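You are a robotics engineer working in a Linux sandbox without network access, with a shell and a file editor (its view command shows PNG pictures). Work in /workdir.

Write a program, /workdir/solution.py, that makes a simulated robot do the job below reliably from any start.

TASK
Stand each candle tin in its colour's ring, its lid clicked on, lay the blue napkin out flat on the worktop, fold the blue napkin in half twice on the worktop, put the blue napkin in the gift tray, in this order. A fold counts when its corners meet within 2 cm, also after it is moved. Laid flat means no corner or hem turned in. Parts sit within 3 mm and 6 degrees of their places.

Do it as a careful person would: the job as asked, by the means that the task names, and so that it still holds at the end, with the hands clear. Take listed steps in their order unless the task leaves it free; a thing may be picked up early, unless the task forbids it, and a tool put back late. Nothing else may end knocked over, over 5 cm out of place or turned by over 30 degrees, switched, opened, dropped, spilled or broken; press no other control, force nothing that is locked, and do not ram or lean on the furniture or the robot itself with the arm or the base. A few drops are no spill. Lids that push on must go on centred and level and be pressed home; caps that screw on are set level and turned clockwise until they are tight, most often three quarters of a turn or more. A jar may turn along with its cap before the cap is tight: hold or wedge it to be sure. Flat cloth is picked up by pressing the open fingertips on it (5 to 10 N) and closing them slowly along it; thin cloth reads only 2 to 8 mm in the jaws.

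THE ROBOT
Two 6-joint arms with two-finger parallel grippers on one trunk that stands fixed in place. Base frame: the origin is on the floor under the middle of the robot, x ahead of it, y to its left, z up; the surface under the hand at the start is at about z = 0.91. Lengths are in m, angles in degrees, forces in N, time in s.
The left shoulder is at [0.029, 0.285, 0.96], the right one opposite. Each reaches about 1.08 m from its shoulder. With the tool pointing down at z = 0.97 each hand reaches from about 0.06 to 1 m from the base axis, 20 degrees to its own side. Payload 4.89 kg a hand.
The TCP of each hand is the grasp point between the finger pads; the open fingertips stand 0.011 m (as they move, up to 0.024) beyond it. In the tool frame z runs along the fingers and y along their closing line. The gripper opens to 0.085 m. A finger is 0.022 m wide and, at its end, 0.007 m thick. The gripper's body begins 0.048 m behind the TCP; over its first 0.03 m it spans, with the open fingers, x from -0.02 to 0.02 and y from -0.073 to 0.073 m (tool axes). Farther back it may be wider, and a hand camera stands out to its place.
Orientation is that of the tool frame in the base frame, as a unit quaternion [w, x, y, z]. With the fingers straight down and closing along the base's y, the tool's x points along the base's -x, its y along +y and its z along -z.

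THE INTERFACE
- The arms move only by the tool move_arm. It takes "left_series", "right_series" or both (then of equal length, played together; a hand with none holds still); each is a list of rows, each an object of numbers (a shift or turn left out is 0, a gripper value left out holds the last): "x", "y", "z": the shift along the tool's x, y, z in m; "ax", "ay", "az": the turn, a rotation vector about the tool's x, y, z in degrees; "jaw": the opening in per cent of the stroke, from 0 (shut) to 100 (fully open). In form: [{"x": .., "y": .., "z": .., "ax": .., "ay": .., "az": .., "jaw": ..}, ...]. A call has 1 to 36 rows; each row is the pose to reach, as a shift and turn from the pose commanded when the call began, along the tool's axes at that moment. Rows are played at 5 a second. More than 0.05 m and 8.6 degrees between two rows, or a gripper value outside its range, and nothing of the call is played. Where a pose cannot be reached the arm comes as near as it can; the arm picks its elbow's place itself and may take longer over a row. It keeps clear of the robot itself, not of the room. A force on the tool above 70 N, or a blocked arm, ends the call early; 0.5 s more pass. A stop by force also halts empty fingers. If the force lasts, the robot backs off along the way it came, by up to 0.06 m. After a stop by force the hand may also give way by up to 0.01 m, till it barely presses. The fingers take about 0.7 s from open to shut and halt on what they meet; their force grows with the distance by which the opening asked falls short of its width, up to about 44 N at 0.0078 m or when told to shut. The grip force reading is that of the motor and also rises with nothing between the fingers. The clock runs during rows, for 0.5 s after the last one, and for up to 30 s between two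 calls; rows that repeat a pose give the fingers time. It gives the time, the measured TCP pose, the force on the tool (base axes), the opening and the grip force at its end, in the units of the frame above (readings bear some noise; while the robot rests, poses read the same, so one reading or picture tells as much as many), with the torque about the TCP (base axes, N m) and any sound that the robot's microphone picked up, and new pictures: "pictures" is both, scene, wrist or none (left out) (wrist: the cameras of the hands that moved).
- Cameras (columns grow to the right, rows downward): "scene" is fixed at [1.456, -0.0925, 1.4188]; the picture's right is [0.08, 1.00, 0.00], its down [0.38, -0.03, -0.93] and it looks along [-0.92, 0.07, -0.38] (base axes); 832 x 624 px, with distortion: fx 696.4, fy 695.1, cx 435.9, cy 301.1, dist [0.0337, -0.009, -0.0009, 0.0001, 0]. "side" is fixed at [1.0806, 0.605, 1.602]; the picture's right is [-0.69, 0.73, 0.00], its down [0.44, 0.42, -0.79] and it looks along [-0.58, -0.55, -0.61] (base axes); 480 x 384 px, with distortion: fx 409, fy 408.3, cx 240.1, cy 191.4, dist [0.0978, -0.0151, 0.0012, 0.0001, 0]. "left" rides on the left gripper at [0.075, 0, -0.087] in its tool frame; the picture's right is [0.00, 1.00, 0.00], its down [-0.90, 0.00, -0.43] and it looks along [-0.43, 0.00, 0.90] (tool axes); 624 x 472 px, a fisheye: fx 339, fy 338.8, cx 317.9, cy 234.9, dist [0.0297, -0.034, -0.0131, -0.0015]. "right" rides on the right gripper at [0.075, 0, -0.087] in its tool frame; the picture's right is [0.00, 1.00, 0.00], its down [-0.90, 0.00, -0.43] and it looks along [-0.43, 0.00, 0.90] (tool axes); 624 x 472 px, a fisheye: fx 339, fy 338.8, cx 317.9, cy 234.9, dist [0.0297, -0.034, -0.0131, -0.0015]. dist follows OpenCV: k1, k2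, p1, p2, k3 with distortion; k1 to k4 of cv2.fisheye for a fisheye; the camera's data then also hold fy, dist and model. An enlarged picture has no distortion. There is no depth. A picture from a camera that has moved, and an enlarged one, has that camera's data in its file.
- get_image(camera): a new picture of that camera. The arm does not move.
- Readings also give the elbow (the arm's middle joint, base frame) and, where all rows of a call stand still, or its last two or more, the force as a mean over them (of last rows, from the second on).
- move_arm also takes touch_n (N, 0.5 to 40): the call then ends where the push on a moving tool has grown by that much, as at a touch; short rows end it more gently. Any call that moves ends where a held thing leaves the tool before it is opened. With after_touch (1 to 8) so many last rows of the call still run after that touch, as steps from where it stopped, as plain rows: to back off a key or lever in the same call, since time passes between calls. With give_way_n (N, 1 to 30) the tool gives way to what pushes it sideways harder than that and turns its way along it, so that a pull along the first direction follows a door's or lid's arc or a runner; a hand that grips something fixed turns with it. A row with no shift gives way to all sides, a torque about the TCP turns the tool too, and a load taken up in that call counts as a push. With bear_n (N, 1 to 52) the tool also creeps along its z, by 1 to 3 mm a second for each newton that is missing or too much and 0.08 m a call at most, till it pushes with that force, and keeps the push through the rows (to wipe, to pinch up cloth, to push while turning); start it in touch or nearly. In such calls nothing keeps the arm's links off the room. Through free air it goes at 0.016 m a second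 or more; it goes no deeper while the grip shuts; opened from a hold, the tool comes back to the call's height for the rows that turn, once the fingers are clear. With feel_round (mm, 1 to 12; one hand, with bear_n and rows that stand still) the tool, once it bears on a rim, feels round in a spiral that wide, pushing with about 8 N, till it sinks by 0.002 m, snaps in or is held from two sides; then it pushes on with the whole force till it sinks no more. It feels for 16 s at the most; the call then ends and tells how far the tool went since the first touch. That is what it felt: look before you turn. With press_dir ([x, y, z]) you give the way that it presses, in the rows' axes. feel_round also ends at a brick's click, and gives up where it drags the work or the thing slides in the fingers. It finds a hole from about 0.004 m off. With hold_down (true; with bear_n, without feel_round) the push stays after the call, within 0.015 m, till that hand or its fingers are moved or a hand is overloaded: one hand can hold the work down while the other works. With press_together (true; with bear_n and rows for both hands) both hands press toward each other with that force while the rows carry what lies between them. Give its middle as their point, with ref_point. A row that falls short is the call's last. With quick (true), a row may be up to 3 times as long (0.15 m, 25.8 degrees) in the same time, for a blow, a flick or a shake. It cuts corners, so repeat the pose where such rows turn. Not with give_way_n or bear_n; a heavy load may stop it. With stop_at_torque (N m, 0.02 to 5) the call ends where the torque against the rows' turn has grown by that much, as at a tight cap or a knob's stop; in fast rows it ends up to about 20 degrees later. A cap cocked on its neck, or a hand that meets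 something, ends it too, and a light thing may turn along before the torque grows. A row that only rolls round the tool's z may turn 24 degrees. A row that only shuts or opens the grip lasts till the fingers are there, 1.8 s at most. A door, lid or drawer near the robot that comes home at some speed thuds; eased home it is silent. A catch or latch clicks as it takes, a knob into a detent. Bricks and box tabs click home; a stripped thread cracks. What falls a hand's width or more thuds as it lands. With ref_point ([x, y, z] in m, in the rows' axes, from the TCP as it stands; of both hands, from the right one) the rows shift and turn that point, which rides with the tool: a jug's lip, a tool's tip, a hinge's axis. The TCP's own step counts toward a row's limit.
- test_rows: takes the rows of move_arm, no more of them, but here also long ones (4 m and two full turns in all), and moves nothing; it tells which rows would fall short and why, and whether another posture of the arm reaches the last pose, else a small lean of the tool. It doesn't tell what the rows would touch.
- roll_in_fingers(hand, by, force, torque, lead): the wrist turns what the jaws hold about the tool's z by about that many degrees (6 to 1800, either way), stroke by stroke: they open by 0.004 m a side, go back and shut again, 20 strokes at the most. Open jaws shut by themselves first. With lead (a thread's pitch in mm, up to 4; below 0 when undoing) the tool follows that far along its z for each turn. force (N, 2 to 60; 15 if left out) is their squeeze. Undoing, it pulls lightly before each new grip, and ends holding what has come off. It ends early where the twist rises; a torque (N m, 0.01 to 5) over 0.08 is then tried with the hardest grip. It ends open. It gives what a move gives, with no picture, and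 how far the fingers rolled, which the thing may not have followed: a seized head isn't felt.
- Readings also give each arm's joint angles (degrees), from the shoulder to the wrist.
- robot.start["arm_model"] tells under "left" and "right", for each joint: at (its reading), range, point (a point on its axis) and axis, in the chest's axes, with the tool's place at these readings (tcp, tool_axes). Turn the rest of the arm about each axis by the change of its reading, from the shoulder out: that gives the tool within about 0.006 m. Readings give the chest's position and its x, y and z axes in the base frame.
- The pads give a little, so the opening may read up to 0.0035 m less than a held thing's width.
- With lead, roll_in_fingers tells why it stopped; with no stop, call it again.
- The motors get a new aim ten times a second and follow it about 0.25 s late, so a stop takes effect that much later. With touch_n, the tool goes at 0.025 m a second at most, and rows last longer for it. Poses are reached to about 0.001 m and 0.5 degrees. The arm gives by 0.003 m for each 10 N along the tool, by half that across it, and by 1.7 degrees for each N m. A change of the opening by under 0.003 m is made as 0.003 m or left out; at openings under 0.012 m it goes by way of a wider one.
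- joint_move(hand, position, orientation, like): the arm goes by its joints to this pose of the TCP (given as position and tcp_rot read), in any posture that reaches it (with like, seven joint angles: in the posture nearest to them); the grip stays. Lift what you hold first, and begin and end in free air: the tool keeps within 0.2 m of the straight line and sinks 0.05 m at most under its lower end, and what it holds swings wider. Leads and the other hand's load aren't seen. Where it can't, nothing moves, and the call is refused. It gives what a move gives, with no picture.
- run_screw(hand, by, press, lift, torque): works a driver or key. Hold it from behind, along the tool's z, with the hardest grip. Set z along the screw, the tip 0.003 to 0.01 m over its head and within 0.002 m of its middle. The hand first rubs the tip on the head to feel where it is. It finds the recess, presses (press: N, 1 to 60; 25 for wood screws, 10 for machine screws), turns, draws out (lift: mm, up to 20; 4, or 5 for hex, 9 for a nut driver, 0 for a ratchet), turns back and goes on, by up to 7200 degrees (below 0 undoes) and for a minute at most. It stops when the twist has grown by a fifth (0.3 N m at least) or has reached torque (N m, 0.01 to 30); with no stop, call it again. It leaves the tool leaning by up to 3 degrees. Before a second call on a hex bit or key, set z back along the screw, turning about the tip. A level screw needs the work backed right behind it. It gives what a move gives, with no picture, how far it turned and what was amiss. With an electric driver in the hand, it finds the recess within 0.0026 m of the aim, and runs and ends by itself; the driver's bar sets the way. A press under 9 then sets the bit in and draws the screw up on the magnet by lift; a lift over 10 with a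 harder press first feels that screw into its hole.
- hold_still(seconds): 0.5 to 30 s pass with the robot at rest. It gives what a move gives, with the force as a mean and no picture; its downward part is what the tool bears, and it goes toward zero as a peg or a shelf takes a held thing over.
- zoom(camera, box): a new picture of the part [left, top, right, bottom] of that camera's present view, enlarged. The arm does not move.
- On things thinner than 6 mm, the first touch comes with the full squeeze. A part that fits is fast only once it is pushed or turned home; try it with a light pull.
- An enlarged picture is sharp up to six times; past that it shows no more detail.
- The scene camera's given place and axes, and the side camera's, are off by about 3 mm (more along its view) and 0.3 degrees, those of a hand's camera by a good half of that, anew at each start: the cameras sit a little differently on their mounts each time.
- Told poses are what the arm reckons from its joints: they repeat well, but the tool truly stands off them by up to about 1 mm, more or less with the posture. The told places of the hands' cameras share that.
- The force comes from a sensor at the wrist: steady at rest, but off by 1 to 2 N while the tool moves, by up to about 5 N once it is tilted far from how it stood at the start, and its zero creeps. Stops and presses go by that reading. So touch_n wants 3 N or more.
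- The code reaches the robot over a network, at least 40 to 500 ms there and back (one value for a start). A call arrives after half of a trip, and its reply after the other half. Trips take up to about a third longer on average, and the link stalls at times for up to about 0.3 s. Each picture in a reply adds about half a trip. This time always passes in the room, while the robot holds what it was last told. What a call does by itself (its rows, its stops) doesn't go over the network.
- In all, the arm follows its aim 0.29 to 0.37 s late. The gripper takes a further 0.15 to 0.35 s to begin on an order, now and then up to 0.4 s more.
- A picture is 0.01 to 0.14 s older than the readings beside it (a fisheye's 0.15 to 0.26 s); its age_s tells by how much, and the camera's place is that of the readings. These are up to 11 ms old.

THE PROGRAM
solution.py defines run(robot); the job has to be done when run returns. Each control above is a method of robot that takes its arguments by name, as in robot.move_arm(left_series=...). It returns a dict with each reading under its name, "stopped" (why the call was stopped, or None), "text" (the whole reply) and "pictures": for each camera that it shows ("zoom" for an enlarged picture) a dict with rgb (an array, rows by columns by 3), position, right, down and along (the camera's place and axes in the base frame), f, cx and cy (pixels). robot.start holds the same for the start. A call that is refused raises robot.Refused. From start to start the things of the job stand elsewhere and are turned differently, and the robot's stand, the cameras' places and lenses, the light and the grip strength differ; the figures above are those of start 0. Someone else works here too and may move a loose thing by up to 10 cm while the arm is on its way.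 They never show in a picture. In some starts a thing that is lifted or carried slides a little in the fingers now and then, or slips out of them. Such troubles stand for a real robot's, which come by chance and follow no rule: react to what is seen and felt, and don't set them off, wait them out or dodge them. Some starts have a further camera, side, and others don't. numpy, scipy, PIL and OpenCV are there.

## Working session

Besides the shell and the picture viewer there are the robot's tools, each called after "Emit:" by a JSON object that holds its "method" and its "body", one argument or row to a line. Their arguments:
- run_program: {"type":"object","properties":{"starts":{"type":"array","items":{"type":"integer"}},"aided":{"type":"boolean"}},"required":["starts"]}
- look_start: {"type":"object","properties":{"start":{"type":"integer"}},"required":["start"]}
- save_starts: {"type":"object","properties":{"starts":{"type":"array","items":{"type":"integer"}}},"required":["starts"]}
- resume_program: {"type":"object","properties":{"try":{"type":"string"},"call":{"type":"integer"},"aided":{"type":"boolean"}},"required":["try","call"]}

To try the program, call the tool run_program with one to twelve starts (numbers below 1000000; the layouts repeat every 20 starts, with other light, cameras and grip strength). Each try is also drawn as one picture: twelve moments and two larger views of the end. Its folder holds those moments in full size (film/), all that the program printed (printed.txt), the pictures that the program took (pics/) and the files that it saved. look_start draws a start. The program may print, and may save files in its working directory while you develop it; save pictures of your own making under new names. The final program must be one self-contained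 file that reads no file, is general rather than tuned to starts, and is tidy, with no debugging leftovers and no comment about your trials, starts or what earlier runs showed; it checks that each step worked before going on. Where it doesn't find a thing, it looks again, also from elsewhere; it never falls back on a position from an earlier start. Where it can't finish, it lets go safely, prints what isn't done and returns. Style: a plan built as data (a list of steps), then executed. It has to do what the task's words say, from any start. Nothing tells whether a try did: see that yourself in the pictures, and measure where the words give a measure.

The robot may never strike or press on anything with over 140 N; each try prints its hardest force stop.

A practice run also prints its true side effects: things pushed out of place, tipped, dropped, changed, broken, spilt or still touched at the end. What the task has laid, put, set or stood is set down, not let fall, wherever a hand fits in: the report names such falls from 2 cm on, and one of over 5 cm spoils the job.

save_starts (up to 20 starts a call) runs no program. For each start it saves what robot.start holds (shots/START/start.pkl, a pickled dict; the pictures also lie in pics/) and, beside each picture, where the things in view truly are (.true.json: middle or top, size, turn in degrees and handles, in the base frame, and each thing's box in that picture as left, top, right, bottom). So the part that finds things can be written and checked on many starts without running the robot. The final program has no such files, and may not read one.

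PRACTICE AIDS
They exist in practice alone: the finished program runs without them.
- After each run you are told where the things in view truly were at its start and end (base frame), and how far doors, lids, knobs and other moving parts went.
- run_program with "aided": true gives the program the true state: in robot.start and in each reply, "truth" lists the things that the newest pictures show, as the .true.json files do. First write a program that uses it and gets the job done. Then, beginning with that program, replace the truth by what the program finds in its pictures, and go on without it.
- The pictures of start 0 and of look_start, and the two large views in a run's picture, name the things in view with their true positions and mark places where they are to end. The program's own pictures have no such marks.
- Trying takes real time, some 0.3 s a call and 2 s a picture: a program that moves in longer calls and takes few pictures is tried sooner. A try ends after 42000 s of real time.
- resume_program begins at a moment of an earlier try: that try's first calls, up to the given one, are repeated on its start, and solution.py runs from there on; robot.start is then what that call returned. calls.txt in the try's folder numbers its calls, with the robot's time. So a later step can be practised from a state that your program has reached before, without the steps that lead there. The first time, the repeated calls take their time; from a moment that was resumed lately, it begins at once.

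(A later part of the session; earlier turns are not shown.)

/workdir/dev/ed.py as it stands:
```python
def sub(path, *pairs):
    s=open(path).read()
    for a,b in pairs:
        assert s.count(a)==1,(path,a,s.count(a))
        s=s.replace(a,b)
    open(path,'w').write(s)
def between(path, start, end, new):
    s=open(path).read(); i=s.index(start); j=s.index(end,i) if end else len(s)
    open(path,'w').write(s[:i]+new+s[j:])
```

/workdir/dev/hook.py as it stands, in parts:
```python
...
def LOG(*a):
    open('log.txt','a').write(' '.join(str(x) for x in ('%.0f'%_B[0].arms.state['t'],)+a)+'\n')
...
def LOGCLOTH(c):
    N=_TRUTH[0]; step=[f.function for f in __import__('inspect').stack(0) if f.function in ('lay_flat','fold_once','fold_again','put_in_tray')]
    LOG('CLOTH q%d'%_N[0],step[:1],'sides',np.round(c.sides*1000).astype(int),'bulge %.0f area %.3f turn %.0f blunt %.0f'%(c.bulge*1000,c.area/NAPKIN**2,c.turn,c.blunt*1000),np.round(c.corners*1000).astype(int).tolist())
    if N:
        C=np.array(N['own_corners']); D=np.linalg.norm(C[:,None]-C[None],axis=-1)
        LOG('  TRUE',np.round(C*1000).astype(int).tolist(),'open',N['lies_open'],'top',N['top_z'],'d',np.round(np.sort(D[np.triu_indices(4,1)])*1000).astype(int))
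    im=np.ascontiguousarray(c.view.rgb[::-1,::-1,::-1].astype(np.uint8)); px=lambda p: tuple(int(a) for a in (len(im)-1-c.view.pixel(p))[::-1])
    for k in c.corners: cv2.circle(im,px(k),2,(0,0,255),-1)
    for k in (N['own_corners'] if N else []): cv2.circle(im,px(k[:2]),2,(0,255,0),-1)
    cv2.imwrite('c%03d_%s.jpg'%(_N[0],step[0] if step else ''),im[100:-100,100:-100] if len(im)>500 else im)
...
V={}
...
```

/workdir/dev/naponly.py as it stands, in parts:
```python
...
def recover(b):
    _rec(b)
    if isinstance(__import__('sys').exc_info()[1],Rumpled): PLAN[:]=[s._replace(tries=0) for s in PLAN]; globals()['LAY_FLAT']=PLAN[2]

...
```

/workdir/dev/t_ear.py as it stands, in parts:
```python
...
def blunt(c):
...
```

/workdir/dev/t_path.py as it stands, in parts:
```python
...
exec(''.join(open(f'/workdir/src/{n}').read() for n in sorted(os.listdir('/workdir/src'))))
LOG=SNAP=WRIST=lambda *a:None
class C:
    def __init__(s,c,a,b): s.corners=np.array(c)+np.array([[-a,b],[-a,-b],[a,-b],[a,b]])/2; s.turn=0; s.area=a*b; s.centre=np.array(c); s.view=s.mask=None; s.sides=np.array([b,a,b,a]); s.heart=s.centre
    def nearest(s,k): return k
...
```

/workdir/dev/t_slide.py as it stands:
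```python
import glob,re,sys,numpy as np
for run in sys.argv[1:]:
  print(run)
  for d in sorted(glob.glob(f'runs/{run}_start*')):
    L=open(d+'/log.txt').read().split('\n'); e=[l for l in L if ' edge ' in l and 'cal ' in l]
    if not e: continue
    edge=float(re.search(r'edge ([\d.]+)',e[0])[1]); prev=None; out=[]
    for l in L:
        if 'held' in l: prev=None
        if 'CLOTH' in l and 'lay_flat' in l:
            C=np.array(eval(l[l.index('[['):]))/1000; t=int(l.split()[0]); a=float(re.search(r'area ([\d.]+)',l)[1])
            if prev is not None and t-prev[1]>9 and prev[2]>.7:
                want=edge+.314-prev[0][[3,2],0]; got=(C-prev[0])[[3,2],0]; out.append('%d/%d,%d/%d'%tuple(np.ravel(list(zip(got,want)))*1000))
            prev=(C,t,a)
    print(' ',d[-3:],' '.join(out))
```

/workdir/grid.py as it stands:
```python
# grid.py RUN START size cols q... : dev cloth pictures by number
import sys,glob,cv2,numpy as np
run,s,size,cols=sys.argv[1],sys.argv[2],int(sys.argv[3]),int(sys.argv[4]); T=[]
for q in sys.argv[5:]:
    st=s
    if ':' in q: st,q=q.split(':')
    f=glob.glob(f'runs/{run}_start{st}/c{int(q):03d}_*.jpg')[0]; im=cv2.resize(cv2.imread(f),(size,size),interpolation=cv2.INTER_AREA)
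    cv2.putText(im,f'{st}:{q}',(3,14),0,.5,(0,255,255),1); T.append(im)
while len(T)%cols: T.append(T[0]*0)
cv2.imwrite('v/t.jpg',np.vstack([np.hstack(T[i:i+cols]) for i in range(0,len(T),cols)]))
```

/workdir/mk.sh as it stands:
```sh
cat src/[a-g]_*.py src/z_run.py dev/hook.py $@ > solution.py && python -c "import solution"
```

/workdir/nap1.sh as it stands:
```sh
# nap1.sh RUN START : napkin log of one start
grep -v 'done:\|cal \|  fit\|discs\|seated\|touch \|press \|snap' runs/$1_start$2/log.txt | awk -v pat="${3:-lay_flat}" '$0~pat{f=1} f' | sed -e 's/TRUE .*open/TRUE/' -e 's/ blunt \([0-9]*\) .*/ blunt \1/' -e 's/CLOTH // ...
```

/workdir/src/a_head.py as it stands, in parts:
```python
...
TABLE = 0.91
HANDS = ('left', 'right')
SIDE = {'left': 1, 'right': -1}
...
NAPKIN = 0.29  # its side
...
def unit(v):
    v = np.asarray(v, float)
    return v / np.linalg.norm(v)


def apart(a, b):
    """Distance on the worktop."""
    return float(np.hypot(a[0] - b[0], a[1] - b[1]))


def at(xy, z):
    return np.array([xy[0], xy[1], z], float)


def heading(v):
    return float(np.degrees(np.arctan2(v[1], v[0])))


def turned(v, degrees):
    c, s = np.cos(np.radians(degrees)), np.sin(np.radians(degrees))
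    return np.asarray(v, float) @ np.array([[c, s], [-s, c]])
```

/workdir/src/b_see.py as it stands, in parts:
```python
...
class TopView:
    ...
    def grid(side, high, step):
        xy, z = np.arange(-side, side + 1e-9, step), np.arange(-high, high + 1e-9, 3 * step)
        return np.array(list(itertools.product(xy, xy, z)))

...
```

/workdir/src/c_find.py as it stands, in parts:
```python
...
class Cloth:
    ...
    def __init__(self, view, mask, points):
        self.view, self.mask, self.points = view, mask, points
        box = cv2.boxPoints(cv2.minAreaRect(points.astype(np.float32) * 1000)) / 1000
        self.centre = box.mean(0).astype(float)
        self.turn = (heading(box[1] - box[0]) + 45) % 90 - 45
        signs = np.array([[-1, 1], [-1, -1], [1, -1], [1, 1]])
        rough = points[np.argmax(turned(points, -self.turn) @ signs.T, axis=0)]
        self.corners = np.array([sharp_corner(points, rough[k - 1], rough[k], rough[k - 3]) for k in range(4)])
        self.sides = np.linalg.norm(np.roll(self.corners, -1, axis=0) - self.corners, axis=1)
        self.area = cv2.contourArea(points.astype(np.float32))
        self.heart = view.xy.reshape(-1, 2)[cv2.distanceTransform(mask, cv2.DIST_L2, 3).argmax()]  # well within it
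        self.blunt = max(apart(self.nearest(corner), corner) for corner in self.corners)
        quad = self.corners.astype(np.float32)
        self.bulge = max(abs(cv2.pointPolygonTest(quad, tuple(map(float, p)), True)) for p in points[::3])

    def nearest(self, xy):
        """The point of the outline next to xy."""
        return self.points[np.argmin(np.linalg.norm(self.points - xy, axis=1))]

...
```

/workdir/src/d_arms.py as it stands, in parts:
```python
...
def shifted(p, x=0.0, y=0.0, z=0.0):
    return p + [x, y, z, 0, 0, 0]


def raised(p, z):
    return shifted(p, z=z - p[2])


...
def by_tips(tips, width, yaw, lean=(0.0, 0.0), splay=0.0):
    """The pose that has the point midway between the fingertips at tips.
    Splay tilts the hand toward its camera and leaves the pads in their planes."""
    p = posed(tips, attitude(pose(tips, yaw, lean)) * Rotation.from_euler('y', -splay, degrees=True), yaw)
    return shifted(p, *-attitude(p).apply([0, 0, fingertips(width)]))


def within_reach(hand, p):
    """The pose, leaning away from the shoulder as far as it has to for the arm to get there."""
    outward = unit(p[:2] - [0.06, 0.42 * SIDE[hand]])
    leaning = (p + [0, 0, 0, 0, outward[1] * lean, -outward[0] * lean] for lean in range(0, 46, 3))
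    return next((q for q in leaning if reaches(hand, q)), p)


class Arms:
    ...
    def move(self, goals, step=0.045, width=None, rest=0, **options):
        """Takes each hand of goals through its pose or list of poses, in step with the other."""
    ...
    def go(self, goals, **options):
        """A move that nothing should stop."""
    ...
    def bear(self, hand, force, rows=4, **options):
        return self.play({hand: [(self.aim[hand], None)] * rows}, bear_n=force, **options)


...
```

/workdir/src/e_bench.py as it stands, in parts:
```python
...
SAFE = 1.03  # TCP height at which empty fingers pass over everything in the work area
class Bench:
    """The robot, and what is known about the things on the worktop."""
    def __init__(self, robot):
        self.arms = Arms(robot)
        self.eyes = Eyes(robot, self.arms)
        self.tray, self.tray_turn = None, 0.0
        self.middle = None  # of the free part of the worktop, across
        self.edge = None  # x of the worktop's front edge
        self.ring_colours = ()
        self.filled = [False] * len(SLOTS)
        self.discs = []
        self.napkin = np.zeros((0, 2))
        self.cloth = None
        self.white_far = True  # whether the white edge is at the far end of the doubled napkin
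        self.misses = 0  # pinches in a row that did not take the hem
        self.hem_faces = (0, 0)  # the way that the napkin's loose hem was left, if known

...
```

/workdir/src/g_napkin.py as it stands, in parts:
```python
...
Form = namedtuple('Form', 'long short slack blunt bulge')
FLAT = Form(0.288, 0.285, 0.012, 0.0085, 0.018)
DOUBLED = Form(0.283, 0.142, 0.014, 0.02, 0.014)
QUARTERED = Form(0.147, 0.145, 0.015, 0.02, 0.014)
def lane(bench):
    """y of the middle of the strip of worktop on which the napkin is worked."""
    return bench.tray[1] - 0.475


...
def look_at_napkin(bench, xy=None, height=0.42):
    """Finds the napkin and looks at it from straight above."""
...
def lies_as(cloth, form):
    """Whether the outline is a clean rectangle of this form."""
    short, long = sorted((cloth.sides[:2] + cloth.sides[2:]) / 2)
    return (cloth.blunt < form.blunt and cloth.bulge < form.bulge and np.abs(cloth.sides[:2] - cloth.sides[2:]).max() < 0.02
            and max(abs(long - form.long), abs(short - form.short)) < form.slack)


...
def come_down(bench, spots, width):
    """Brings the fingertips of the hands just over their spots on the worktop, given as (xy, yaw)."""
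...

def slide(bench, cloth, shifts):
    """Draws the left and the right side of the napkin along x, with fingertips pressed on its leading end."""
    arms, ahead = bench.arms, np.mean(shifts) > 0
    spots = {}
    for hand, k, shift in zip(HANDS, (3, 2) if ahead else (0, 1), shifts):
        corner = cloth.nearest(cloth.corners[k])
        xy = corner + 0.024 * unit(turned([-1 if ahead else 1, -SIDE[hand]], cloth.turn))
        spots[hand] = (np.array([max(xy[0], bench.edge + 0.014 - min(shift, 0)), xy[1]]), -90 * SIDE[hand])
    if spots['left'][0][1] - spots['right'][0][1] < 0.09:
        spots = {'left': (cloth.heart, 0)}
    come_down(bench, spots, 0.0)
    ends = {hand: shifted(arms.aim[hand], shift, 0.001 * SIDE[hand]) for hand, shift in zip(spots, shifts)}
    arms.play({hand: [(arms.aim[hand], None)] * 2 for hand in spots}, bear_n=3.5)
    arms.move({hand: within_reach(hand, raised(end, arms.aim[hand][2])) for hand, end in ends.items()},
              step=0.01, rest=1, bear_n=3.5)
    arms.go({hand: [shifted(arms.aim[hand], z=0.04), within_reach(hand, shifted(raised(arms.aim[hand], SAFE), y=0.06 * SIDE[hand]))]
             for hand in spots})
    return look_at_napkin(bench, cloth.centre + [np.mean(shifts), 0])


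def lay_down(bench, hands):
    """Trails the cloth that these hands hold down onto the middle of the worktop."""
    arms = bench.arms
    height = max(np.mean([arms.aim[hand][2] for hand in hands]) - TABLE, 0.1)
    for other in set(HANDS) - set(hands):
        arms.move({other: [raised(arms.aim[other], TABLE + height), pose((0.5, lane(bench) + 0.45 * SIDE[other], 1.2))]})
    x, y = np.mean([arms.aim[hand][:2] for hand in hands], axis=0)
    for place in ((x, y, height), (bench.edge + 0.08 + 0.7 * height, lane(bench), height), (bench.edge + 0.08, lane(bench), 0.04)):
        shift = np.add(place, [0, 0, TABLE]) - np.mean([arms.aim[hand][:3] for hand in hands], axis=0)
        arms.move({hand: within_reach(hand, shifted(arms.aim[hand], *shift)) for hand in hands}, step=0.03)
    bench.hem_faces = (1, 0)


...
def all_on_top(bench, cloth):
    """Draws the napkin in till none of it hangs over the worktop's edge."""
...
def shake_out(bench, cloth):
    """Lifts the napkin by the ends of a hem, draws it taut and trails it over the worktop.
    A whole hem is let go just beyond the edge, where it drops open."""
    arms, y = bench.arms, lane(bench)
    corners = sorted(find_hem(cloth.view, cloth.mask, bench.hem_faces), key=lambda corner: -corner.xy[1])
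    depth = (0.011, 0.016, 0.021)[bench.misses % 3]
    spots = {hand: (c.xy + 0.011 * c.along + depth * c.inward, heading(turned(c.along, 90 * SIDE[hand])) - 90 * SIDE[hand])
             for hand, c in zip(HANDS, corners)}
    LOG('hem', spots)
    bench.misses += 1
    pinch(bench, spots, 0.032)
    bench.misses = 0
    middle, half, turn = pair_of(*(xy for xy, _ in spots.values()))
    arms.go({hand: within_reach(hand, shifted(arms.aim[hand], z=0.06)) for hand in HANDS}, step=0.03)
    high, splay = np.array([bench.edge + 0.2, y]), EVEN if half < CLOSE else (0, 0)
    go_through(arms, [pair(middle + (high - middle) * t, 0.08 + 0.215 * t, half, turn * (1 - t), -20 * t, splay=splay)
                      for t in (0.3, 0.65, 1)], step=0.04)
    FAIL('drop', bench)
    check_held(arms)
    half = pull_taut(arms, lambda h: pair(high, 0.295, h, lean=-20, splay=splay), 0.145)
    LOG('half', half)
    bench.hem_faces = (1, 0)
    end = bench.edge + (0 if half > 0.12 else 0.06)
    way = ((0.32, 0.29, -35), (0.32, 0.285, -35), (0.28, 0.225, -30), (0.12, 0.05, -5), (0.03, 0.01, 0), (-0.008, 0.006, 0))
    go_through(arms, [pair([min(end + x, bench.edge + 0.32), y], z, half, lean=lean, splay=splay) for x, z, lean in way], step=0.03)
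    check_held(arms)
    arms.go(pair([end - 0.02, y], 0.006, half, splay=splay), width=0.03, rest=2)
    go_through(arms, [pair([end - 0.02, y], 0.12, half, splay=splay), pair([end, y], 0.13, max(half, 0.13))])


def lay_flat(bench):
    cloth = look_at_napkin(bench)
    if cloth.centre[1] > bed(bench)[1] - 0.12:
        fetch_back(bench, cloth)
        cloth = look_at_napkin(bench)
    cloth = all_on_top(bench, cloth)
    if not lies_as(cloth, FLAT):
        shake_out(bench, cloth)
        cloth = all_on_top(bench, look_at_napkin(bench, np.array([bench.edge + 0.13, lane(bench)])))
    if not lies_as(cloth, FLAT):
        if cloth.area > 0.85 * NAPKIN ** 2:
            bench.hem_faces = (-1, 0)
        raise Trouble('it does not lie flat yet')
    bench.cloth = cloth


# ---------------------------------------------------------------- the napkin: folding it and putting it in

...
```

```bash
cd /workdir
python3 - <<'E'
import sys; sys.path.insert(0,'dev'); from ed import *
G='src/g_napkin.py'
sub('src/c_find.py',("        self.blunt = max(apart(self.nearest(corner), corner) for corner in self.corners)\n",
"        self.blunt = np.array([apart(self.nearest(corner), corner) for corner in self.corners])\n"))
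sub('dev/hook.py',("c.blunt*1000)","c.blunt.max()*1000)"))
sub(G,("return (cloth.blunt < form.blunt","return (cloth.blunt.max() < form.blunt"),
("DOUBLED = Form","DOG_EARED = Form(0.288, 0.283, 0.014, 0.035, 0.03)\nDOUBLED = Form"),
("(0 if half > 0.12 else 0.06)","(0 if half > 0.1 and not V.get('ontable') else 0.06)"),
("""def lay_down(bench, hands):""",'''def wipe_corner(bench, cloth, k, under):
    """Holds the napkin down with one hand and wipes a turned corner open with the other.
    A corner that may be turned under is first rolled out by drawing it inward."""
    arms, corner = bench.arms, cloth.corners[k]
    wiper, holder = HANDS if k in (0, 3) else HANDS[::-1]
    out = unit(corner - cloth.centre)
    strokes = [(0.014 + cloth.blunt[k], 0.05 + cloth.blunt[k], 6)] * under + [(0.04 + 2 * cloth.blunt[k], -0.012, 3.5)]
    yaw = (heading(out) + 90) % 180 - 90 - 90 * SIDE[wiper]
    come_down(bench, {wiper: (corner - strokes[0][0] * out, yaw), holder: (corner - 0.28 * out, -90 * SIDE[holder])}, 0.0)
    arms.bear(holder, 14, hold_down=True)
    for start, end, force in strokes:
        first, last = (within_reach(wiper, by_tips(at(corner - run * out, TABLE + 0.004), 0.0, yaw)) for run in (start, end))
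        arms.move({wiper: [shifted(arms.aim[wiper], z=0.025), shifted(first, z=0.025), first]}, step=0.01, touch_n=force)
        arms.bear(wiper, force, rows=2)
        arms.move({wiper: raised(last, arms.aim[wiper][2])}, step=0.007, rest=1, bear_n=force)
        LOG('wiped', k, under, arms.force(wiper), arms.force(holder))
    lift_off(arms, HANDS)
    return look_at_napkin(bench, cloth.centre)


def lay_down(bench, hands):'''),
("""    arms.go({hand: [shifted(arms.aim[hand], z=0.04), within_reach(hand, shifted(raised(arms.aim[hand], SAFE), y=0.06 * SIDE[hand]))]
             for hand in spots})
""","""    LOG('slid', [arms.force(h).tolist() for h in spots])
    lift_off(arms, spots)
"""),
("""def slide(bench, cloth, shifts):""",'''def lift_off(arms, hands):
    """Lifts the fingertips off the cloth, and the hands away from each other."""
    arms.go({hand: [within_reach(hand, p) for p in (shifted(arms.aim[hand], z=0.04), shifted(raised(arms.aim[hand], SAFE), y=0.06 * SIDE[hand]))]
             for hand in hands})


def slide(bench, cloth, shifts):'''),
("""        xy = corner + 0.024 * unit(turned([-1 if ahead else 1, -SIDE[hand]], cloth.turn))
""","""        xy = corner + turned([SV['x'] * (-1 if ahead else 1), -SV['y'] * SIDE[hand]], cloth.turn)
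"""),
("xy[1]]), -90 * SIDE[hand])","xy[1]]), -SV['yaw'] * SIDE[hand])"),
("    come_down(bench, spots, 0.0)\n    ends =","    come_down(bench, spots, SV['w'])\n    ends ="),
("[(arms.aim[hand], None)] * 2 for hand in spots}, bear_n=3.5)","[(arms.aim[hand], w) for w in SV['ws']] for hand in spots}, bear_n=SV['n'])"),
("step=0.01, rest=1, bear_n=3.5)","step=SV['step'], rest=1, bear_n=SV['n'])"),
("""    if not lies_as(cloth, FLAT):
        shake_out(bench, cloth)
        cloth = all_on_top(bench, look_at_napkin(bench, np.array([bench.edge + 0.13, lane(bench)])))
""","""    if bench.wiped or not lies_as(cloth, DOG_EARED):
        bench.wiped = []
        shake_out(bench, cloth)
        cloth = all_on_top(bench, look_at_napkin(bench, np.array([bench.edge + 0.13, lane(bench)])))
    while lies_as(cloth, DOG_EARED) and cloth.blunt.max() > FLAT.blunt and bench.wiped.count(cloth.blunt.argmax()) < 3:
        k = cloth.blunt.argmax()
        bench.wiped.append(k)
        cloth = all_on_top(bench, wipe_corner(bench, cloth, k, bench.wiped.count(k) == 2))
"""),
("""    if not lies_as(cloth, FLAT):
        if cloth.area > 0.85""","""    if not lies_as(cloth, FLAT) or cloth.points[:, 0].min() < bench.edge:
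        bench.wiped.append(None)
        if cloth.area > 0.8"""),
("    bench.cloth = cloth\n\n\n# ---","    bench.cloth, bench.wiped = cloth, []\n\n\n# ---"),
)
sub('src/e_bench.py',("        self.misses = 0 ","        self.wiped = []  # the corners that have been wiped since it was last shaken out\n        self.misses = 0 "))
open('dev/hook.py','a').write("""SVS=dict(A=dict(x=.03,y=.02,yaw=90,w=.026,ws=[None]*2,n=7,step=.01),B=dict(x=.03,y=.025,yaw=90,w=0.,ws=[None]*2,n=7,step=.01),C=dict(x=.02,y=.035,yaw=0,w=.026,ws=[None]*2,n=7,step=.01),D=dict(x=.045,y=.025,yaw=90,w=.034,ws=[.034,.034,.028,.022,.018,.018],n=7,step=.01),O=dict(x=.017,y=.017,yaw=90,w=0.,ws=[None]*2,n=3.5,step=.01))
SV=dict(SVS['A'])
""")
open('dev/e8.py','w').write('''
def lay_flat_test(b):
    pass
def attempt(name,f,*a):
    try: return f(*a)
    except Trouble as t: LOG('trouble',name,t); recover(_B[0])
def trial(b,v):
    def lay_flat():
        b.hem_faces=(-1,0); shake_out(b,b.cloth or look_at_napkin(b)); b.cloth=None
        c=look_at_napkin(b,np.array([b.edge+.13,lane(b)]))
        if c.area>.7*NAPKIN**2 and c.points[:,0].min()<b.edge+.003:
            SV.update(SVS[v]); want=b.edge+NAPKIN+.024-c.corners[[3,2],0]; d=slide(b,c,want)
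            LOG('SLIDE',v,np.round((d.corners-c.corners)[[3,2],0]*1000),np.round(want*1000),round(d.blunt.max()*1000)); c=d; SV.update(SVS['A'])
        b.cloth=all_on_top(b,c)
    attempt(v,lay_flat)
def ears(b,faces):
    def lay_flat():
        V['ontable']=True; b.hem_faces=(-1,0); shake_out(b,look_at_napkin(b)); V['ontable']=False
        if faces: b.hem_faces=(1,0); shake_out(b,look_at_napkin(b))
    attempt('ears',lay_flat); b.wiped=[]; b.cloth=None; LOG('EARS',faces)
def run(robot):
    global _SCENE
    b=Bench(robot); attempt('b',get_bearings,b); attempt('c',calibrate_right,b)
    seed=int(abs(robot.start['pictures']['left']['f'])*1000)%4
    for v in ('ABCD'*2)[seed:seed+4]: trial(b,v)
    attempt('flat',lay_flat,b)
    ears(b,seed%2); attempt('flat',lay_flat,b)
    LOG('cal ',' edge',b.edge,'real',round(_time.time()-_T0))
''')
E
sed -i 's/^LOG=SNAP=WRIST=lambda \*a:None/LOG=SNAP=WRIST=lambda *a:None; SV=dict(x=.03,y=.02,yaw=90,w=.026,ws=[None]*2,n=7,step=.01)/; s/s.heart=s.centre/s.heart=s.centre; s.blunt=np.ones(4)*.012/; s/    stage=.f1.; look/    stage="wipe"; [wipe_corner(b,C([b.edge+.166,y],.285,.285),k,True) for k in range(4)]\n&/' dev/t_path.py; python3 dev/t_path.py | cut -c1-150 | head -10; ./mk.sh dev/e8.py
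```

```text
0 324 145 {'shake': 0.762, 'slide': 0.762, 'nudge': 0.75, 'wipe': 0.766, 'f1': 0.806, 'f2': 0.765, 'put': 0.705, 'back': 0.801}
2 321 145 {'shake': 0.777, 'slide': 0.777, 'nudge': 0.761, 'wipe': 0.78, 'f1': 0.803, 'f2': 0.767, 'put': 0.673, 'back': 0.809}
3 325 145 {'shake': 0.776, 'slide': 0.776, 'nudge': 0.777, 'wipe': 0.796, 'f1': 0.799, 'f2': 0.809, 'put': 0.773, 'back': 0.807}
4 325 145 {'shake': 0.786, 'slide': 0.786, 'nudge': 0.779, 'wipe': 0.807, 'f1': 0.809, 'f2': 0.81, 'put': 0.765, 'back': 0.806}
5 323 145 {'shake': 0.782, 'slide': 0.782, 'nudge': 0.789, 'wipe': 0.808, 'f1': 0.808, 'f2': 0.806, 'put': 0.753, 'back': 0.806}
8 326 145 {'shake': 0.762, 'slide': 0.767, 'nudge': 0.77, 'wipe': 0.805, 'f1': 0.809, 'f2': 0.81, 'put': 0.732, 'back': 0.798}
9 323 145 {'shake': 0.783, 'slide': 0.783, 'nudge': 0.769, 'wipe': 0.787, 'f1': 0.806, 'f2': 0.764, 'put': 0.675, 'back': 0.807}
11 321 145 {'shake': 0.693, 'slide': 0.693, 'nudge': 0.737, 'wipe': 0.72, 'f1': 0.8, 'f2': 0.761, 'put': 0.677, 'back': 0.802}
18 324 145 {'shake': 0.713, 'slide': 0.713, 'nudge': 0.716, 'wipe': 0.732, 'f1': 0.796, 'f2': 0.745, 'put': 0.72, 'back': 0.774}
19 322 145 {'shake': 0.785, 'slide': 0.785, 'nudge': 0.78, 'wipe': 0.8, 'f1': 0.807, 'f2': 0.798, 'put': 0.749, 'back': 0.805}
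```

Emit:
{"method": "run_program", "body": {
  "starts": [210,215,211,208,213,209,219,203],
  "aided": true
}}

```text
start 210: the program ran to its end; ended at 341 s after 142 calls; force stops 0; side effects: none; picture: runs/022_start210/film.png
truly, at the start (base frame, m): candle tin middle [0.49, -0.288, 0.927], turned -105.0 degrees; candle tin middle [0.498, -0.188, 0.927], turned -84.0 degrees; candle tin middle [0.568, -0.209, 0.927], turned 94.0 degrees; candle tin middle [0.591, -0.331, 0.927], turned 177.0 degrees; tin lid middle [0.607, -0.117, 0.916], turned -175.0 degrees; tin lid middle [0.456, -0.504, 0.916], turned -32.0 degrees; tin lid middle [0.514, -0.37, 0.916], turned -20.0 degrees; tin lid middle [0.603, -0.488, 0.916], turned 137.0 degrees; blue napkin middle [0.56, 0.049, 0.928], its own corners [[0.581, 0.083, 0.911], [0.63, -0.01, 0.911], [0.54, -0.048, 0.911], [0.447, 0.133, 0.911]], 31% lying open; worktop top [0.8, 0.12, 0.91], turned -90.0 degrees; gift tray top [0.555, 0.364, 0.914], turned -90.0 degrees; scallop shell middle [0.726, 0.316, 0.919], turned -134.0 degrees; gift tray middle [0.555, 0.44, 0.922], turned -90.0 degrees; whelk shell middle [0.711, 0.372, 0.923], turned 64.0 degrees; whelk shell middle [0.785, 0.325, 0.926], turned 69.0 degrees; cockle shell middle [0.71, 0.422, 0.921], turned -74.0 degrees
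truly, at the end (base frame, m): candle tin middle [0.49, -0.288, 0.927], turned -105.0 degrees; candle tin middle [0.498, -0.188, 0.927], turned -84.0 degrees; candle tin middle [0.568, -0.209, 0.927], turned 94.0 degrees; candle tin middle [0.591, -0.331, 0.927], turned 177.0 degrees; tin lid middle [0.607, -0.117, 0.916], turned -175.0 degrees; tin lid middle [0.456, -0.504, 0.916], turned -32.0 degrees; tin lid middle [0.514, -0.37, 0.916], turned -20.0 degrees; tin lid middle [0.603, -0.488, 0.916], turned 137.0 degrees; blue napkin middle [0.584, 0.078, 0.911], its own corners [[0.449, 0.231, 0.925], [0.43, -0.063, 0.911], [0.724, -0.074, 0.921], [0.725, 0.223, 0.925]], 98% lying open; worktop top [0.8, 0.12, 0.91], turned -90.0 degrees; gift tray top [0.555, 0.364, 0.914], turned -90.0 degrees; tea towel middle [0.79, -0.325, 0.913], its own corners [[0.676, -0.492, 0.911], [0.681, -0.49, 0.913], [0.68, -0.484, 0.914], [0.68, -0.479, 0.916]], 27% lying open; top linen drawer unit drawer middle [0.642, -0.255, 0.776], slid to -0.0 (shut 0.0, open 0.475); scallop shell middle [0.726, 0.316, 0.919], turned -134.0 degrees; whelk shell middle [0.785, 0.325, 0.926], turned 69.0 degrees
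truly, parts that move: kitchen scale tare button slides from 0 (shut) to 2 (open) mm: -0 at the start, -0 to -0 on the way, -0 at the end; top linen drawer unit drawer slides from 0 (shut) to 475 (open) mm: -0 at the start, -0 to -0 on the way, -0 at the end

start 215: the program ran to its end; ended at 277 s after 123 calls; force stops 0; side effects: none; picture: runs/022_start215/film.png
truly, at the start (base frame, m): candle tin middle [0.56, -0.251, 0.927], turned -133.0 degrees; candle tin middle [0.634, -0.405, 0.927], turned -99.0 degrees; candle tin middle [0.74, -0.277, 0.927], turned -9.0 degrees; candle tin middle [0.73, -0.366, 0.927], turned 71.0 degrees; tin lid middle [0.607, -0.485, 0.916], turned -90.0 degrees; tin lid middle [0.585, -0.586, 0.916], turned -148.0 degrees; tin lid middle [0.683, -0.482, 0.916], turned -98.0 degrees; tin lid middle [0.641, -0.246, 0.916], turned 177.0 degrees; blue napkin middle [0.684, -0.038, 0.928], its own corners [[0.714, -0.006, 0.911], [0.756, -0.084, 0.911], [0.629, -0.104, 0.91], [0.597, 0.058, 0.911]], 30% lying open; worktop top [0.9, 0.02, 0.91], turned -90.0 degrees; gift tray top [0.655, 0.264, 0.914], turned -90.0 degrees; gift tray middle [0.655, 0.34, 0.922], turned -90.0 degrees; whelk shell middle [0.811, 0.272, 0.923], turned 64.0 degrees; scallop shell middle [0.826, 0.216, 0.919], turned -134.0 degrees; cockle shell middle [0.81, 0.322, 0.921], turned -74.0 degrees; whelk shell middle [0.885, 0.225, 0.926], turned 69.0 degrees
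truly, at the end (base frame, m): candle tin middle [0.56, -0.251, 0.927], turned -133.0 degrees; candle tin middle [0.634, -0.405, 0.927], turned -99.0 degrees; candle tin middle [0.74, -0.277, 0.927], turned -9.0 degrees; candle tin middle [0.73, -0.366, 0.927], turned 71.0 degrees; tin lid middle [0.607, -0.485, 0.916], turned -90.0 degrees; tin lid middle [0.585, -0.586, 0.916], turned -148.0 degrees; tin lid middle [0.683, -0.482, 0.916], turned -98.0 degrees; tin lid middle [0.641, -0.246, 0.916], turned 177.0 degrees; blue napkin middle [0.684, -0.033, 0.912], its own corners [[0.83, 0.117, 0.911], [0.832, -0.176, 0.911], [0.557, -0.183, 0.911], [0.542, 0.105, 0.921]], 95% lying open; worktop top [0.9, 0.02, 0.91], turned -90.0 degrees; gift tray top [0.655, 0.264, 0.914], turned -90.0 degrees; scallop shell middle [0.826, 0.216, 0.919], turned -134.0 degrees
truly, parts that move: kitchen scale tare button slides from 0 (shut) to 2 (open) mm: -0 at the start, -0 to -0 on the way, -0 at the end; top linen drawer unit drawer slides from 0 (shut) to 475 (open) mm: -0 at the start, -0 to -0 on the way, -0 at the end

start 211: the program ran to its end; ended at 324 s after 142 calls; force stops 0; side effects: none; picture: runs/022_start211/film.png
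truly, at the start (base frame, m): candle tin middle [0.468, -0.319, 0.927], turned 105.0 degrees; candle tin middle [0.428, -0.458, 0.927], turned 81.0 degrees; candle tin middle [0.65, -0.268, 0.927], turned -97.0 degrees; candle tin middle [0.585, -0.436, 0.927], turned 41.0 degrees; tin lid middle [0.422, -0.549, 0.916], turned -92.0 degrees; tin lid middle [0.459, -0.627, 0.916], turned -83.0 degrees; tin lid middle [0.575, -0.546, 0.916], turned -88.0 degrees; tin lid middle [0.578, -0.624, 0.916], turned 165.0 degrees; blue napkin middle [0.518, -0.104, 0.927], its own corners [[0.544, -0.044, 0.911], [0.589, -0.129, 0.911], [0.486, -0.196, 0.911], [0.417, 0.0, 0.911]], 35% lying open; worktop top [0.75, -0.03, 0.91], turned -90.0 degrees; gift tray top [0.505, 0.214, 0.914], turned -90.0 degrees; tea towel middle [0.74, -0.475, 0.913], its own corners [[0.626, -0.642, 0.911], [0.631, -0.64, 0.913], [0.63, -0.634, 0.914], [0.63, -0.629, 0.916]], 27% lying open; gift tray middle [0.505, 0.29, 0.922], turned -90.0 degrees; scallop shell middle [0.676, 0.166, 0.919], turned -134.0 degrees; top linen drawer unit drawer middle [0.592, -0.405, 0.776], slid to -0.0 (shut 0.0, open 0.475); whelk shell middle [0.66, 0.222, 0.923], turned 64.0 degrees
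truly, at the end (base frame, m): candle tin middle [0.468, -0.319, 0.927], turned 105.0 degrees; candle tin middle [0.428, -0.458, 0.927], turned 81.0 degrees; candle tin middle [0.652, -0.27, 0.927], turned -99.0 degrees; candle tin middle [0.585, -0.436, 0.927], turned 41.0 degrees; tin lid middle [0.422, -0.549, 0.916], turned -92.0 degrees; tin lid middle [0.459, -0.627, 0.916], turned -83.0 degrees; tin lid middle [0.575, -0.546, 0.916], turned -88.0 degrees; tin lid middle [0.578, -0.624, 0.916], turned 165.0 degrees; blue napkin middle [0.532, -0.083, 0.912], its own corners [[0.392, 0.069, 0.921], [0.389, -0.228, 0.923], [0.672, -0.232, 0.922], [0.675, 0.062, 0.924]], 98% lying open; worktop top [0.75, -0.03, 0.91], turned -90.0 degrees; gift tray top [0.505, 0.214, 0.914], turned -90.0 degrees; gift tray middle [0.505, 0.29, 0.922], turned -90.0 degrees; scallop shell middle [0.668, 0.338, 0.92], turned -86.0 degrees; cockle shell middle [0.66, 0.272, 0.921], turned -74.0 degrees; whelk shell middle [0.66, 0.222, 0.923], turned 64.0 degrees; whelk shell middle [0.73, 0.341, 0.926], turned -51.0 degrees
truly, parts that move: top linen drawer unit drawer slides from 0 (shut) to 475 (open) mm: -0 at the start, -0 to -0 on the way, -0 at the end; kitchen scale tare button slides from 0 (shut) to 2 (open) mm: -0 at the start, -0 to -0 on the way, -0 at the end

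start 208: the program ran to its end; ended at 315 s after 142 calls; force stops 0; side effects: none; picture: runs/022_start208/film.png
truly, at the start (base frame, m): candle tin middle [0.753, -0.185, 0.927], turned -71.0 degrees; candle tin middle [0.662, -0.31, 0.927], turned -109.0 degrees; candle tin middle [0.726, -0.451, 0.927], turned 125.0 degrees; candle tin middle [0.758, -0.3, 0.927], turned 8.0 degrees; tin lid middle [0.628, -0.183, 0.916], turned -115.0 degrees; tin lid middle [0.602, -0.531, 0.916], turned -3.0 degrees; tin lid middle [0.629, -0.426, 0.916], turned 156.0 degrees; tin lid middle [0.716, -0.548, 0.916], turned 172.0 degrees; blue napkin middle [0.727, 0.007, 0.928], its own corners [[0.766, 0.037, 0.911], [0.792, -0.05, 0.911], [0.629, -0.049, 0.911], [0.708, 0.143, 0.911]], 31% lying open; worktop top [0.95, 0.07, 0.91], turned -90.0 degrees; gift tray top [0.705, 0.314, 0.914], turned -90.0 degrees
truly, at the end (base frame, m): candle tin middle [0.753, -0.185, 0.927], turned -71.0 degrees; candle tin middle [0.662, -0.31, 0.927], turned -109.0 degrees; candle tin middle [0.726, -0.451, 0.927], turned 125.0 degrees; candle tin middle [0.758, -0.3, 0.927], turned 8.0 degrees; tin lid middle [0.628, -0.183, 0.916], turned -115.0 degrees; tin lid middle [0.602, -0.531, 0.916], turned -3.0 degrees; tin lid middle [0.629, -0.426, 0.916], turned 156.0 degrees; tin lid middle [0.716, -0.548, 0.916], turned 172.0 degrees; blue napkin middle [0.729, 0.016, 0.911], its own corners [[0.585, 0.167, 0.919], [0.583, -0.13, 0.921], [0.873, -0.136, 0.92], [0.869, 0.161, 0.923]], 99% lying open; worktop top [0.95, 0.07, 0.91], turned -90.0 degrees; gift tray top [0.705, 0.314, 0.914], turned -90.0 degrees; scallop shell middle [0.876, 0.266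, 0.919], turned -134.0 degrees
truly, parts that move: kitchen scale tare button slides from 0 (shut) to 2 (open) mm: -0 at the start, -0 to -0 on the way, -0 at the end; top linen drawer unit drawer slides from 0 (shut) to 475 (open) mm: -0 at the start, -0 to -0 on the way, -0 at the end; second linen drawer unit drawer slides from 0 (shut) to 475 (open) mm: 0 at the start, 0 to 0 on the way, 0 at the end

start 213: the program ran to its end; ended at 266 s after 121 calls; force stops 0; side effects: none; picture: runs/022_start213/film.png
truly, at the start (base frame, m): candle tin middle [0.532, -0.224, 0.927], turned -34.0 degrees; candle tin middle [0.53, -0.393, 0.927], turned -121.0 degrees; candle tin middle [0.678, -0.313, 0.927], turned -17.0 degrees; candle tin middle [0.616, -0.408, 0.927], turned 96.0 degrees; tin lid middle [0.532, -0.476, 0.916], turned -83.0 degrees; tin lid middle [0.545, -0.552, 0.916], turned -89.0 degrees; tin lid middle [0.66, -0.495, 0.916], turned -85.0 degrees; tin lid middle [0.661, -0.585, 0.916], turned -75.0 degrees; blue napkin middle [0.601, -0.052, 0.928], its own corners [[0.647, -0.01, 0.911], [0.673, -0.11, 0.911], [0.554, -0.129, 0.911], [0.525, 0.077, 0.911]], 32% lying open; worktop top [0.85, 0.02, 0.91], turned -90.0 degrees; gift tray top [0.605, 0.264, 0.914], turned -90.0 degrees; gift tray middle [0.605, 0.34, 0.922], turned -90.0 degrees; whelk shell middle [0.761, 0.272, 0.923], turned 64.0 degrees; scallop shell middle [0.776, 0.216, 0.919], turned -134.0 degrees; cockle shell middle [0.76, 0.322, 0.921], turned -74.0 degrees
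truly, at the end (base frame, m): candle tin middle [0.532, -0.224, 0.927], turned -33.0 degrees; candle tin middle [0.53, -0.393, 0.927], turned -121.0 degrees; candle tin middle [0.678, -0.313, 0.927], turned -17.0 degrees; candle tin middle [0.616, -0.408, 0.927], turned 96.0 degrees; tin lid middle [0.532, -0.476, 0.916], turned -83.0 degrees; tin lid middle [0.545, -0.552, 0.916], turned -89.0 degrees; tin lid middle [0.66, -0.495, 0.916], turned -85.0 degrees; tin lid middle [0.661, -0.585, 0.916], turned -75.0 degrees; blue napkin middle [0.628, -0.034, 0.912], its own corners [[0.77, 0.116, 0.911], [0.776, -0.178, 0.915], [0.502, -0.183, 0.911], [0.484, 0.11, 0.911]], 94% lying open; worktop top [0.85, 0.02, 0.91], turned -90.0 degrees; gift tray top [0.605, 0.264, 0.914], turned -90.0 degrees; tea towel middle [0.84, -0.425, 0.913], its own corners [[0.726, -0.592, 0.911], [0.731, -0.59, 0.913], [0.73, -0.584, 0.914], [0.73, -0.579, 0.916]], 27% lying open; top linen drawer unit drawer middle [0.692, -0.355, 0.776], slid to -0.0 (shut 0.0, open 0.475); scallop shell middle [0.776, 0.216, 0.919], turned -134.0 degrees
truly, parts that move: kitchen scale tare button slides from 0 (shut) to 2 (open) mm: -0 at the start, -0 to -0 on the way, -0 at the end; top linen drawer unit drawer slides from 0 (shut) to 475 (open) mm: -0 at the start, -0 to -0 on the way, -0 at the end

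start 209: the program ran to its end; ended at 357 s after 142 calls; force stops 0; side effects: none; picture: runs/022_start209/film.png
truly, at the start (base frame, m): candle tin middle [0.682, -0.409, 0.927], turned 85.0 degrees; candle tin middle [0.539, -0.246, 0.927], turned 98.0 degrees; candle tin middle [0.638, -0.218, 0.927], turned -27.0 degrees; candle tin middle [0.647, -0.332, 0.927], turned 77.0 degrees; tin lid middle [0.511, -0.439, 0.916], turned -95.0 degrees; tin lid middle [0.531, -0.543, 0.916], turned -24.0 degrees; tin lid middle [0.522, -0.337, 0.916], turned 34.0 degrees; tin lid middle [0.67, -0.499, 0.916], turned -166.0 degrees; blue napkin middle [0.621, -0.003, 0.927], its own corners [[0.664, 0.032, 0.911], [0.684, -0.045, 0.911], [0.535, -0.08, 0.911], [0.592, 0.128, 0.911]], 32% lying open; worktop top [0.85, 0.07, 0.91], turned -90.0 degrees; gift tray top [0.605, 0.314, 0.914], turned -90.0 degrees; gift tray middle [0.605, 0.39, 0.922], turned -90.0 degrees
truly, at the end (base frame, m): candle tin middle [0.682, -0.409, 0.927], turned 85.0 degrees; candle tin middle [0.539, -0.246, 0.927], turned 98.0 degrees; candle tin middle [0.638, -0.218, 0.927], turned -27.0 degrees; candle tin middle [0.647, -0.332, 0.927], turned 77.0 degrees; tin lid middle [0.511, -0.439, 0.916], turned -95.0 degrees; tin lid middle [0.531, -0.543, 0.916], turned -24.0 degrees; tin lid middle [0.522, -0.337, 0.916], turned 34.0 degrees; tin lid middle [0.67, -0.499, 0.916], turned -166.0 degrees; blue napkin middle [0.63, 0.016, 0.912], its own corners [[0.487, 0.167, 0.919], [0.483, -0.13, 0.921], [0.773, -0.136, 0.921], [0.773, 0.161, 0.923]], 99% lying open; worktop top [0.85, 0.07, 0.91], turned -90.0 degrees; gift tray top [0.605, 0.314, 0.914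], turned -90.0 degrees; tea towel middle [0.84, -0.375, 0.913], its own corners [[0.726, -0.542, 0.911], [0.731, -0.54, 0.913], [0.73, -0.534, 0.914], [0.73, -0.529, 0.916]], 27% lying open; top linen drawer unit drawer middle [0.692, -0.305, 0.776], slid to -0.0 (shut 0.0, open 0.475); scallop shell middle [0.776, 0.266, 0.919], turned -134.0 degrees
truly, parts that move: kitchen scale tare button slides from 0 (shut) to 2 (open) mm: -0 at the start, -0 to -0 on the way, -0 at the end; top linen drawer unit drawer slides from 0 (shut) to 475 (open) mm: -0 at the start, -0 to -0 on the way, -0 at the end

start 219: the program ran to its end; ended at 268 s after 123 calls; force stops 0; side effects: none; picture: runs/022_start219/film.png
truly, at the start (base frame, m): candle tin middle [0.569, -0.31, 0.927], turned -178.0 degrees; candle tin middle [0.541, -0.434, 0.927], turned -96.0 degrees; candle tin middle [0.724, -0.304, 0.927], turned -64.0 degrees; candle tin middle [0.717, -0.416, 0.927], turned 18.0 degrees; tin lid middle [0.568, -0.537, 0.916], turned 83.0 degrees; tin lid middle [0.583, -0.625, 0.916], turned -85.0 degrees; tin lid middle [0.673, -0.508, 0.916], turned -71.0 degrees; tin lid middle [0.709, -0.614, 0.916], turned 73.0 degrees; blue napkin middle [0.697, -0.095, 0.927], its own corners [[0.728, -0.058, 0.911], [0.755, -0.146, 0.911], [0.646, -0.198, 0.911], [0.58, -0.008, 0.911]], 30% lying open; worktop top [0.9, -0.03, 0.91], turned -90.0 degrees; gift tray top [0.655, 0.214, 0.914], turned -90.0 degrees; gift tray middle [0.655, 0.29, 0.922], turned -90.0 degrees; whelk shell middle [0.81, 0.222, 0.923], turned 64.0 degrees
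truly, at the end (base frame, m): candle tin middle [0.569, -0.31, 0.927], turned -178.0 degrees; candle tin middle [0.541, -0.434, 0.927], turned -96.0 degrees; candle tin middle [0.724, -0.304, 0.927], turned -64.0 degrees; candle tin middle [0.717, -0.416, 0.927], turned 18.0 degrees; tin lid middle [0.568, -0.537, 0.916], turned 83.0 degrees; tin lid middle [0.583, -0.625, 0.916], turned -85.0 degrees; tin lid middle [0.673, -0.508, 0.916], turned -71.0 degrees; tin lid middle [0.709, -0.614, 0.916], turned 73.0 degrees; blue napkin middle [0.675, -0.089, 0.911], its own corners [[0.823, 0.056, 0.911], [0.816, -0.234, 0.923], [0.529, -0.237, 0.911], [0.539, 0.059, 0.911]], 99% lying open; worktop top [0.9, -0.03, 0.91], turned -90.0 degrees; gift tray top [0.655, 0.214, 0.914], turned -90.0 degrees; gift tray middle [0.655, 0.29, 0.922], turned -90.0 degrees; scallop shell middle [0.818, 0.338, 0.92], turned -86.0 degrees; cockle shell middle [0.81, 0.272, 0.921], turned -74.0 degrees; whelk shell middle [0.81, 0.222, 0.923], turned 64.0 degrees; kitchen scale tare button middle [0.804, 0.53, 0.929], slid to -0.0 (shut 0.0, open 0.002)
truly, parts that move: kitchen scale tare button slides from 0 (shut) to 2 (open) mm: -0 at the start, -0 to -0 on the way, -0 at the end; top linen drawer unit drawer slides from 0 (shut) to 475 (open) mm: -0 at the start, -0 to -0 on the way, -0 at the end

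start 203: the program ran to its end; ended at 282 s after 123 calls; force stops 0; side effects: none; picture: runs/022_start203/film.png
truly, at the start (base frame, m): candle tin middle [0.619, -0.154, 0.927], turned -116.0 degrees; candle tin middle [0.581, -0.239, 0.927], turned 128.0 degrees; candle tin middle [0.707, -0.15, 0.927], turned 179.0 degrees; candle tin middle [0.711, -0.231, 0.927], turned 145.0 degrees; tin lid middle [0.567, -0.336, 0.916], turned -94.0 degrees; tin lid middle [0.599, -0.452, 0.916], turned 166.0 degrees; tin lid middle [0.72, -0.352, 0.916], turned -64.0 degrees; tin lid middle [0.725, -0.453, 0.916], turned 92.0 degrees; blue napkin middle [0.674, 0.08, 0.924], its own corners [[0.713, 0.113, 0.911], [0.737, 0.02, 0.911], [0.607, 0.001, 0.911], [0.626, 0.218, 0.911]], 31% lying open; worktop top [0.9, 0.17, 0.91], turned -90.0 degrees; gift tray top [0.655, 0.414, 0.914], turned -90.0 degrees; gift tray middle [0.655, 0.49, 0.922], turned -90.0 degrees; scallop shell middle [0.826, 0.366, 0.919], turned -134.0 degrees; whelk shell middle [0.811, 0.422, 0.923], turned 64.0 degrees
truly, at the end (base frame, m): candle tin middle [0.619, -0.154, 0.927], turned -116.0 degrees; candle tin middle [0.581, -0.239, 0.927], turned 128.0 degrees; candle tin middle [0.707, -0.15, 0.927], turned 179.0 degrees; candle tin middle [0.711, -0.231, 0.927], turned 145.0 degrees; tin lid middle [0.567, -0.336, 0.916], turned -94.0 degrees; tin lid middle [0.599, -0.452, 0.916], turned 166.0 degrees; tin lid middle [0.72, -0.352, 0.916], turned -64.0 degrees; tin lid middle [0.725, -0.453, 0.916], turned 92.0 degrees; blue napkin middle [0.681, 0.119, 0.911], its own corners [[0.828, 0.27, 0.911], [0.83, -0.023, 0.911], [0.547, -0.033, 0.912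], [0.539, 0.262, 0.911]], 98% lying open; worktop top [0.9, 0.17, 0.91], turned -90.0 degrees; gift tray top [0.655, 0.414, 0.914], turned -90.0 degrees; scallop shell middle [0.826, 0.366, 0.919], turned -134.0 degrees
truly, parts that move: kitchen scale tare button slides from 0 (shut) to 2 (open) mm: -0 at the start, -0 to -0 on the way, -0 at the end; top linen drawer unit drawer slides from 0 (shut) to 475 (open) mm: -0 at the start, -0 to -0 on the way, -0 at the end
```

```bash
cd /workdir; for d in runs/022_start*; do s=${d#*start}; echo "== $s: $(grep SLIDE $d/log.txt | cut -d' ' -f3- | tr -d '.' | tr '\n' ';')"; grep -h "trouble\|wiped" $d/log.txt | cut -c1-100;  ./nap1.sh 022 $s EARS | grep -v "held\|hem\|slid" | sed -e 's/bulge \([0-9]*\) area [0-9.]* /b\1 /;s/sides //;s/^[0-9]* //' | cut -c1-110; done
```

```text
== 203: A [58 65] [60 65] 4;B [64 66] [66 68] 3;C [52 56] [55 59] 2;D [58 62] [55 60] 3;
279 trouble flat it does not lie flat yet
EARS 0
q20 lay_flat [289 264 285 281] b11 turn 1 blunt 2 TRUE 0.98 top 0.925 d [283 289 293 295 407 413]
trouble flat it does not lie flat yet
== 208: A [64 69] [64 70] 4;B [56 61] [63 64] 3;C [56 68] [61 68] 4;D [63 67] [59 66] 3;
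EARS 0
q20 lay_flat [291 263 284 286] b11 turn -1 blunt 2 TRUE 0.97 top 0.925 d [283 290 293 295 409 412]
half 0.1341
q21 lay_flat [288 265 292 259] b14 turn -1 blunt 13 TRUE 0.89 top 0.925 d [263 271 296 297 395 403]
q22 lay_flat [291 287 292 285] b6 turn -1 blunt 2 TRUE 0.99 top 0.925 d [284 290 297 297 408 418]
== 209: A [64 70] [65 70] 3;B [54 63] [57 62] 2;C [56 63] [56 63] 3;D [66 67] [63 64] 2;
EARS 0
q20 lay_flat [289 266 284 270] b15 turn -1 blunt 3 TRUE 0.98 top 0.925 d [283 283 292 295 405 410]
half 0.1333
q21 lay_flat [288 260 290 258] b13 turn 0 blunt 12 TRUE 0.91 top 0.925 d [266 270 296 298 397 403]
q22 lay_flat [289 287 291 282] b7 turn -1 blunt 2 TRUE 0.99 top 0.925 d [286 290 297 297 411 417]
== 210: A [65 65] [66 67] 3;B [60 56] [62 58] 2;C [65 66] [66 68] 2;D [65 69] [66 65] 2;
EARS 0
q20 lay_flat [289 269 280 264] b15 turn 0 blunt 2 TRUE 0.99 top 0.925 d [282 283 293 294 405 410]
half 0.1337
q21 lay_flat [286 273 288 274] b21 turn 2 blunt 11 TRUE 0.94 top 0.925 d [276 283 294 296 402 410]
q22 lay_flat [283 288 287 275] b7 turn -2 blunt 2 TRUE 0.98 top 0.925 d [276 294 295 297 411 411]
== 211: A [56 89] [60 86] 3;B [67 64] [65 65] 3;C [66 66] [67 68] 2;D [61 58] [62 62] 2;
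EARS 0
q20 lay_flat [287 260 277 278] b8 turn 0 blunt 3 TRUE 0.97 top 0.925 d [274 289 289 293 403 407]
half 0.1295
q21 lay_flat [288 266 284 255] b20 turn 0 blunt 14 TRUE 0.91 top 0.925 d [267 272 293 294 397 399]
q22 lay_flat [287 286 286 277] b7 turn -1 blunt 2 TRUE 0.98 top 0.925 d [283 283 294 297 407 411]
== 213: A [ 64 104] [ 67 101] 3;B [63 61] [63 63] 2;C [57 64] [60 66] 1;D [76 78] [68 76] 3;
EARS 0
q20 lay_flat [289 270 282 282] b9 turn 1 blunt 5 TRUE 0.94 top 0.925 d [274 286 294 294 402 410]
== 215: A [ 66 101] [ 67 100] 4;B [61 64] [65 65] 3;C [64 67] [65 69] 2;D [66 72] [66 68] 2;
274 trouble flat it does not lie flat yet
EARS 0
q20 lay_flat [288 269 282 272] b7 turn 1 blunt 3 TRUE 0.95 top 0.926 d [275 288 289 293 404 406]
trouble flat it does not lie flat yet
== 219: A [64 73] [66 72] 3;B [66 73] [67 73] 3;C [60 66] [61 66] 3;D [70 72] [69 69] 3;
265 trouble flat it does not lie flat yet
EARS 0
q20 lay_flat [288 279 280 266] b10 turn -0 blunt 4 TRUE 0.99 top 0.924 d [284 287 290 296 403 415]
trouble flat it does not lie flat yet
```

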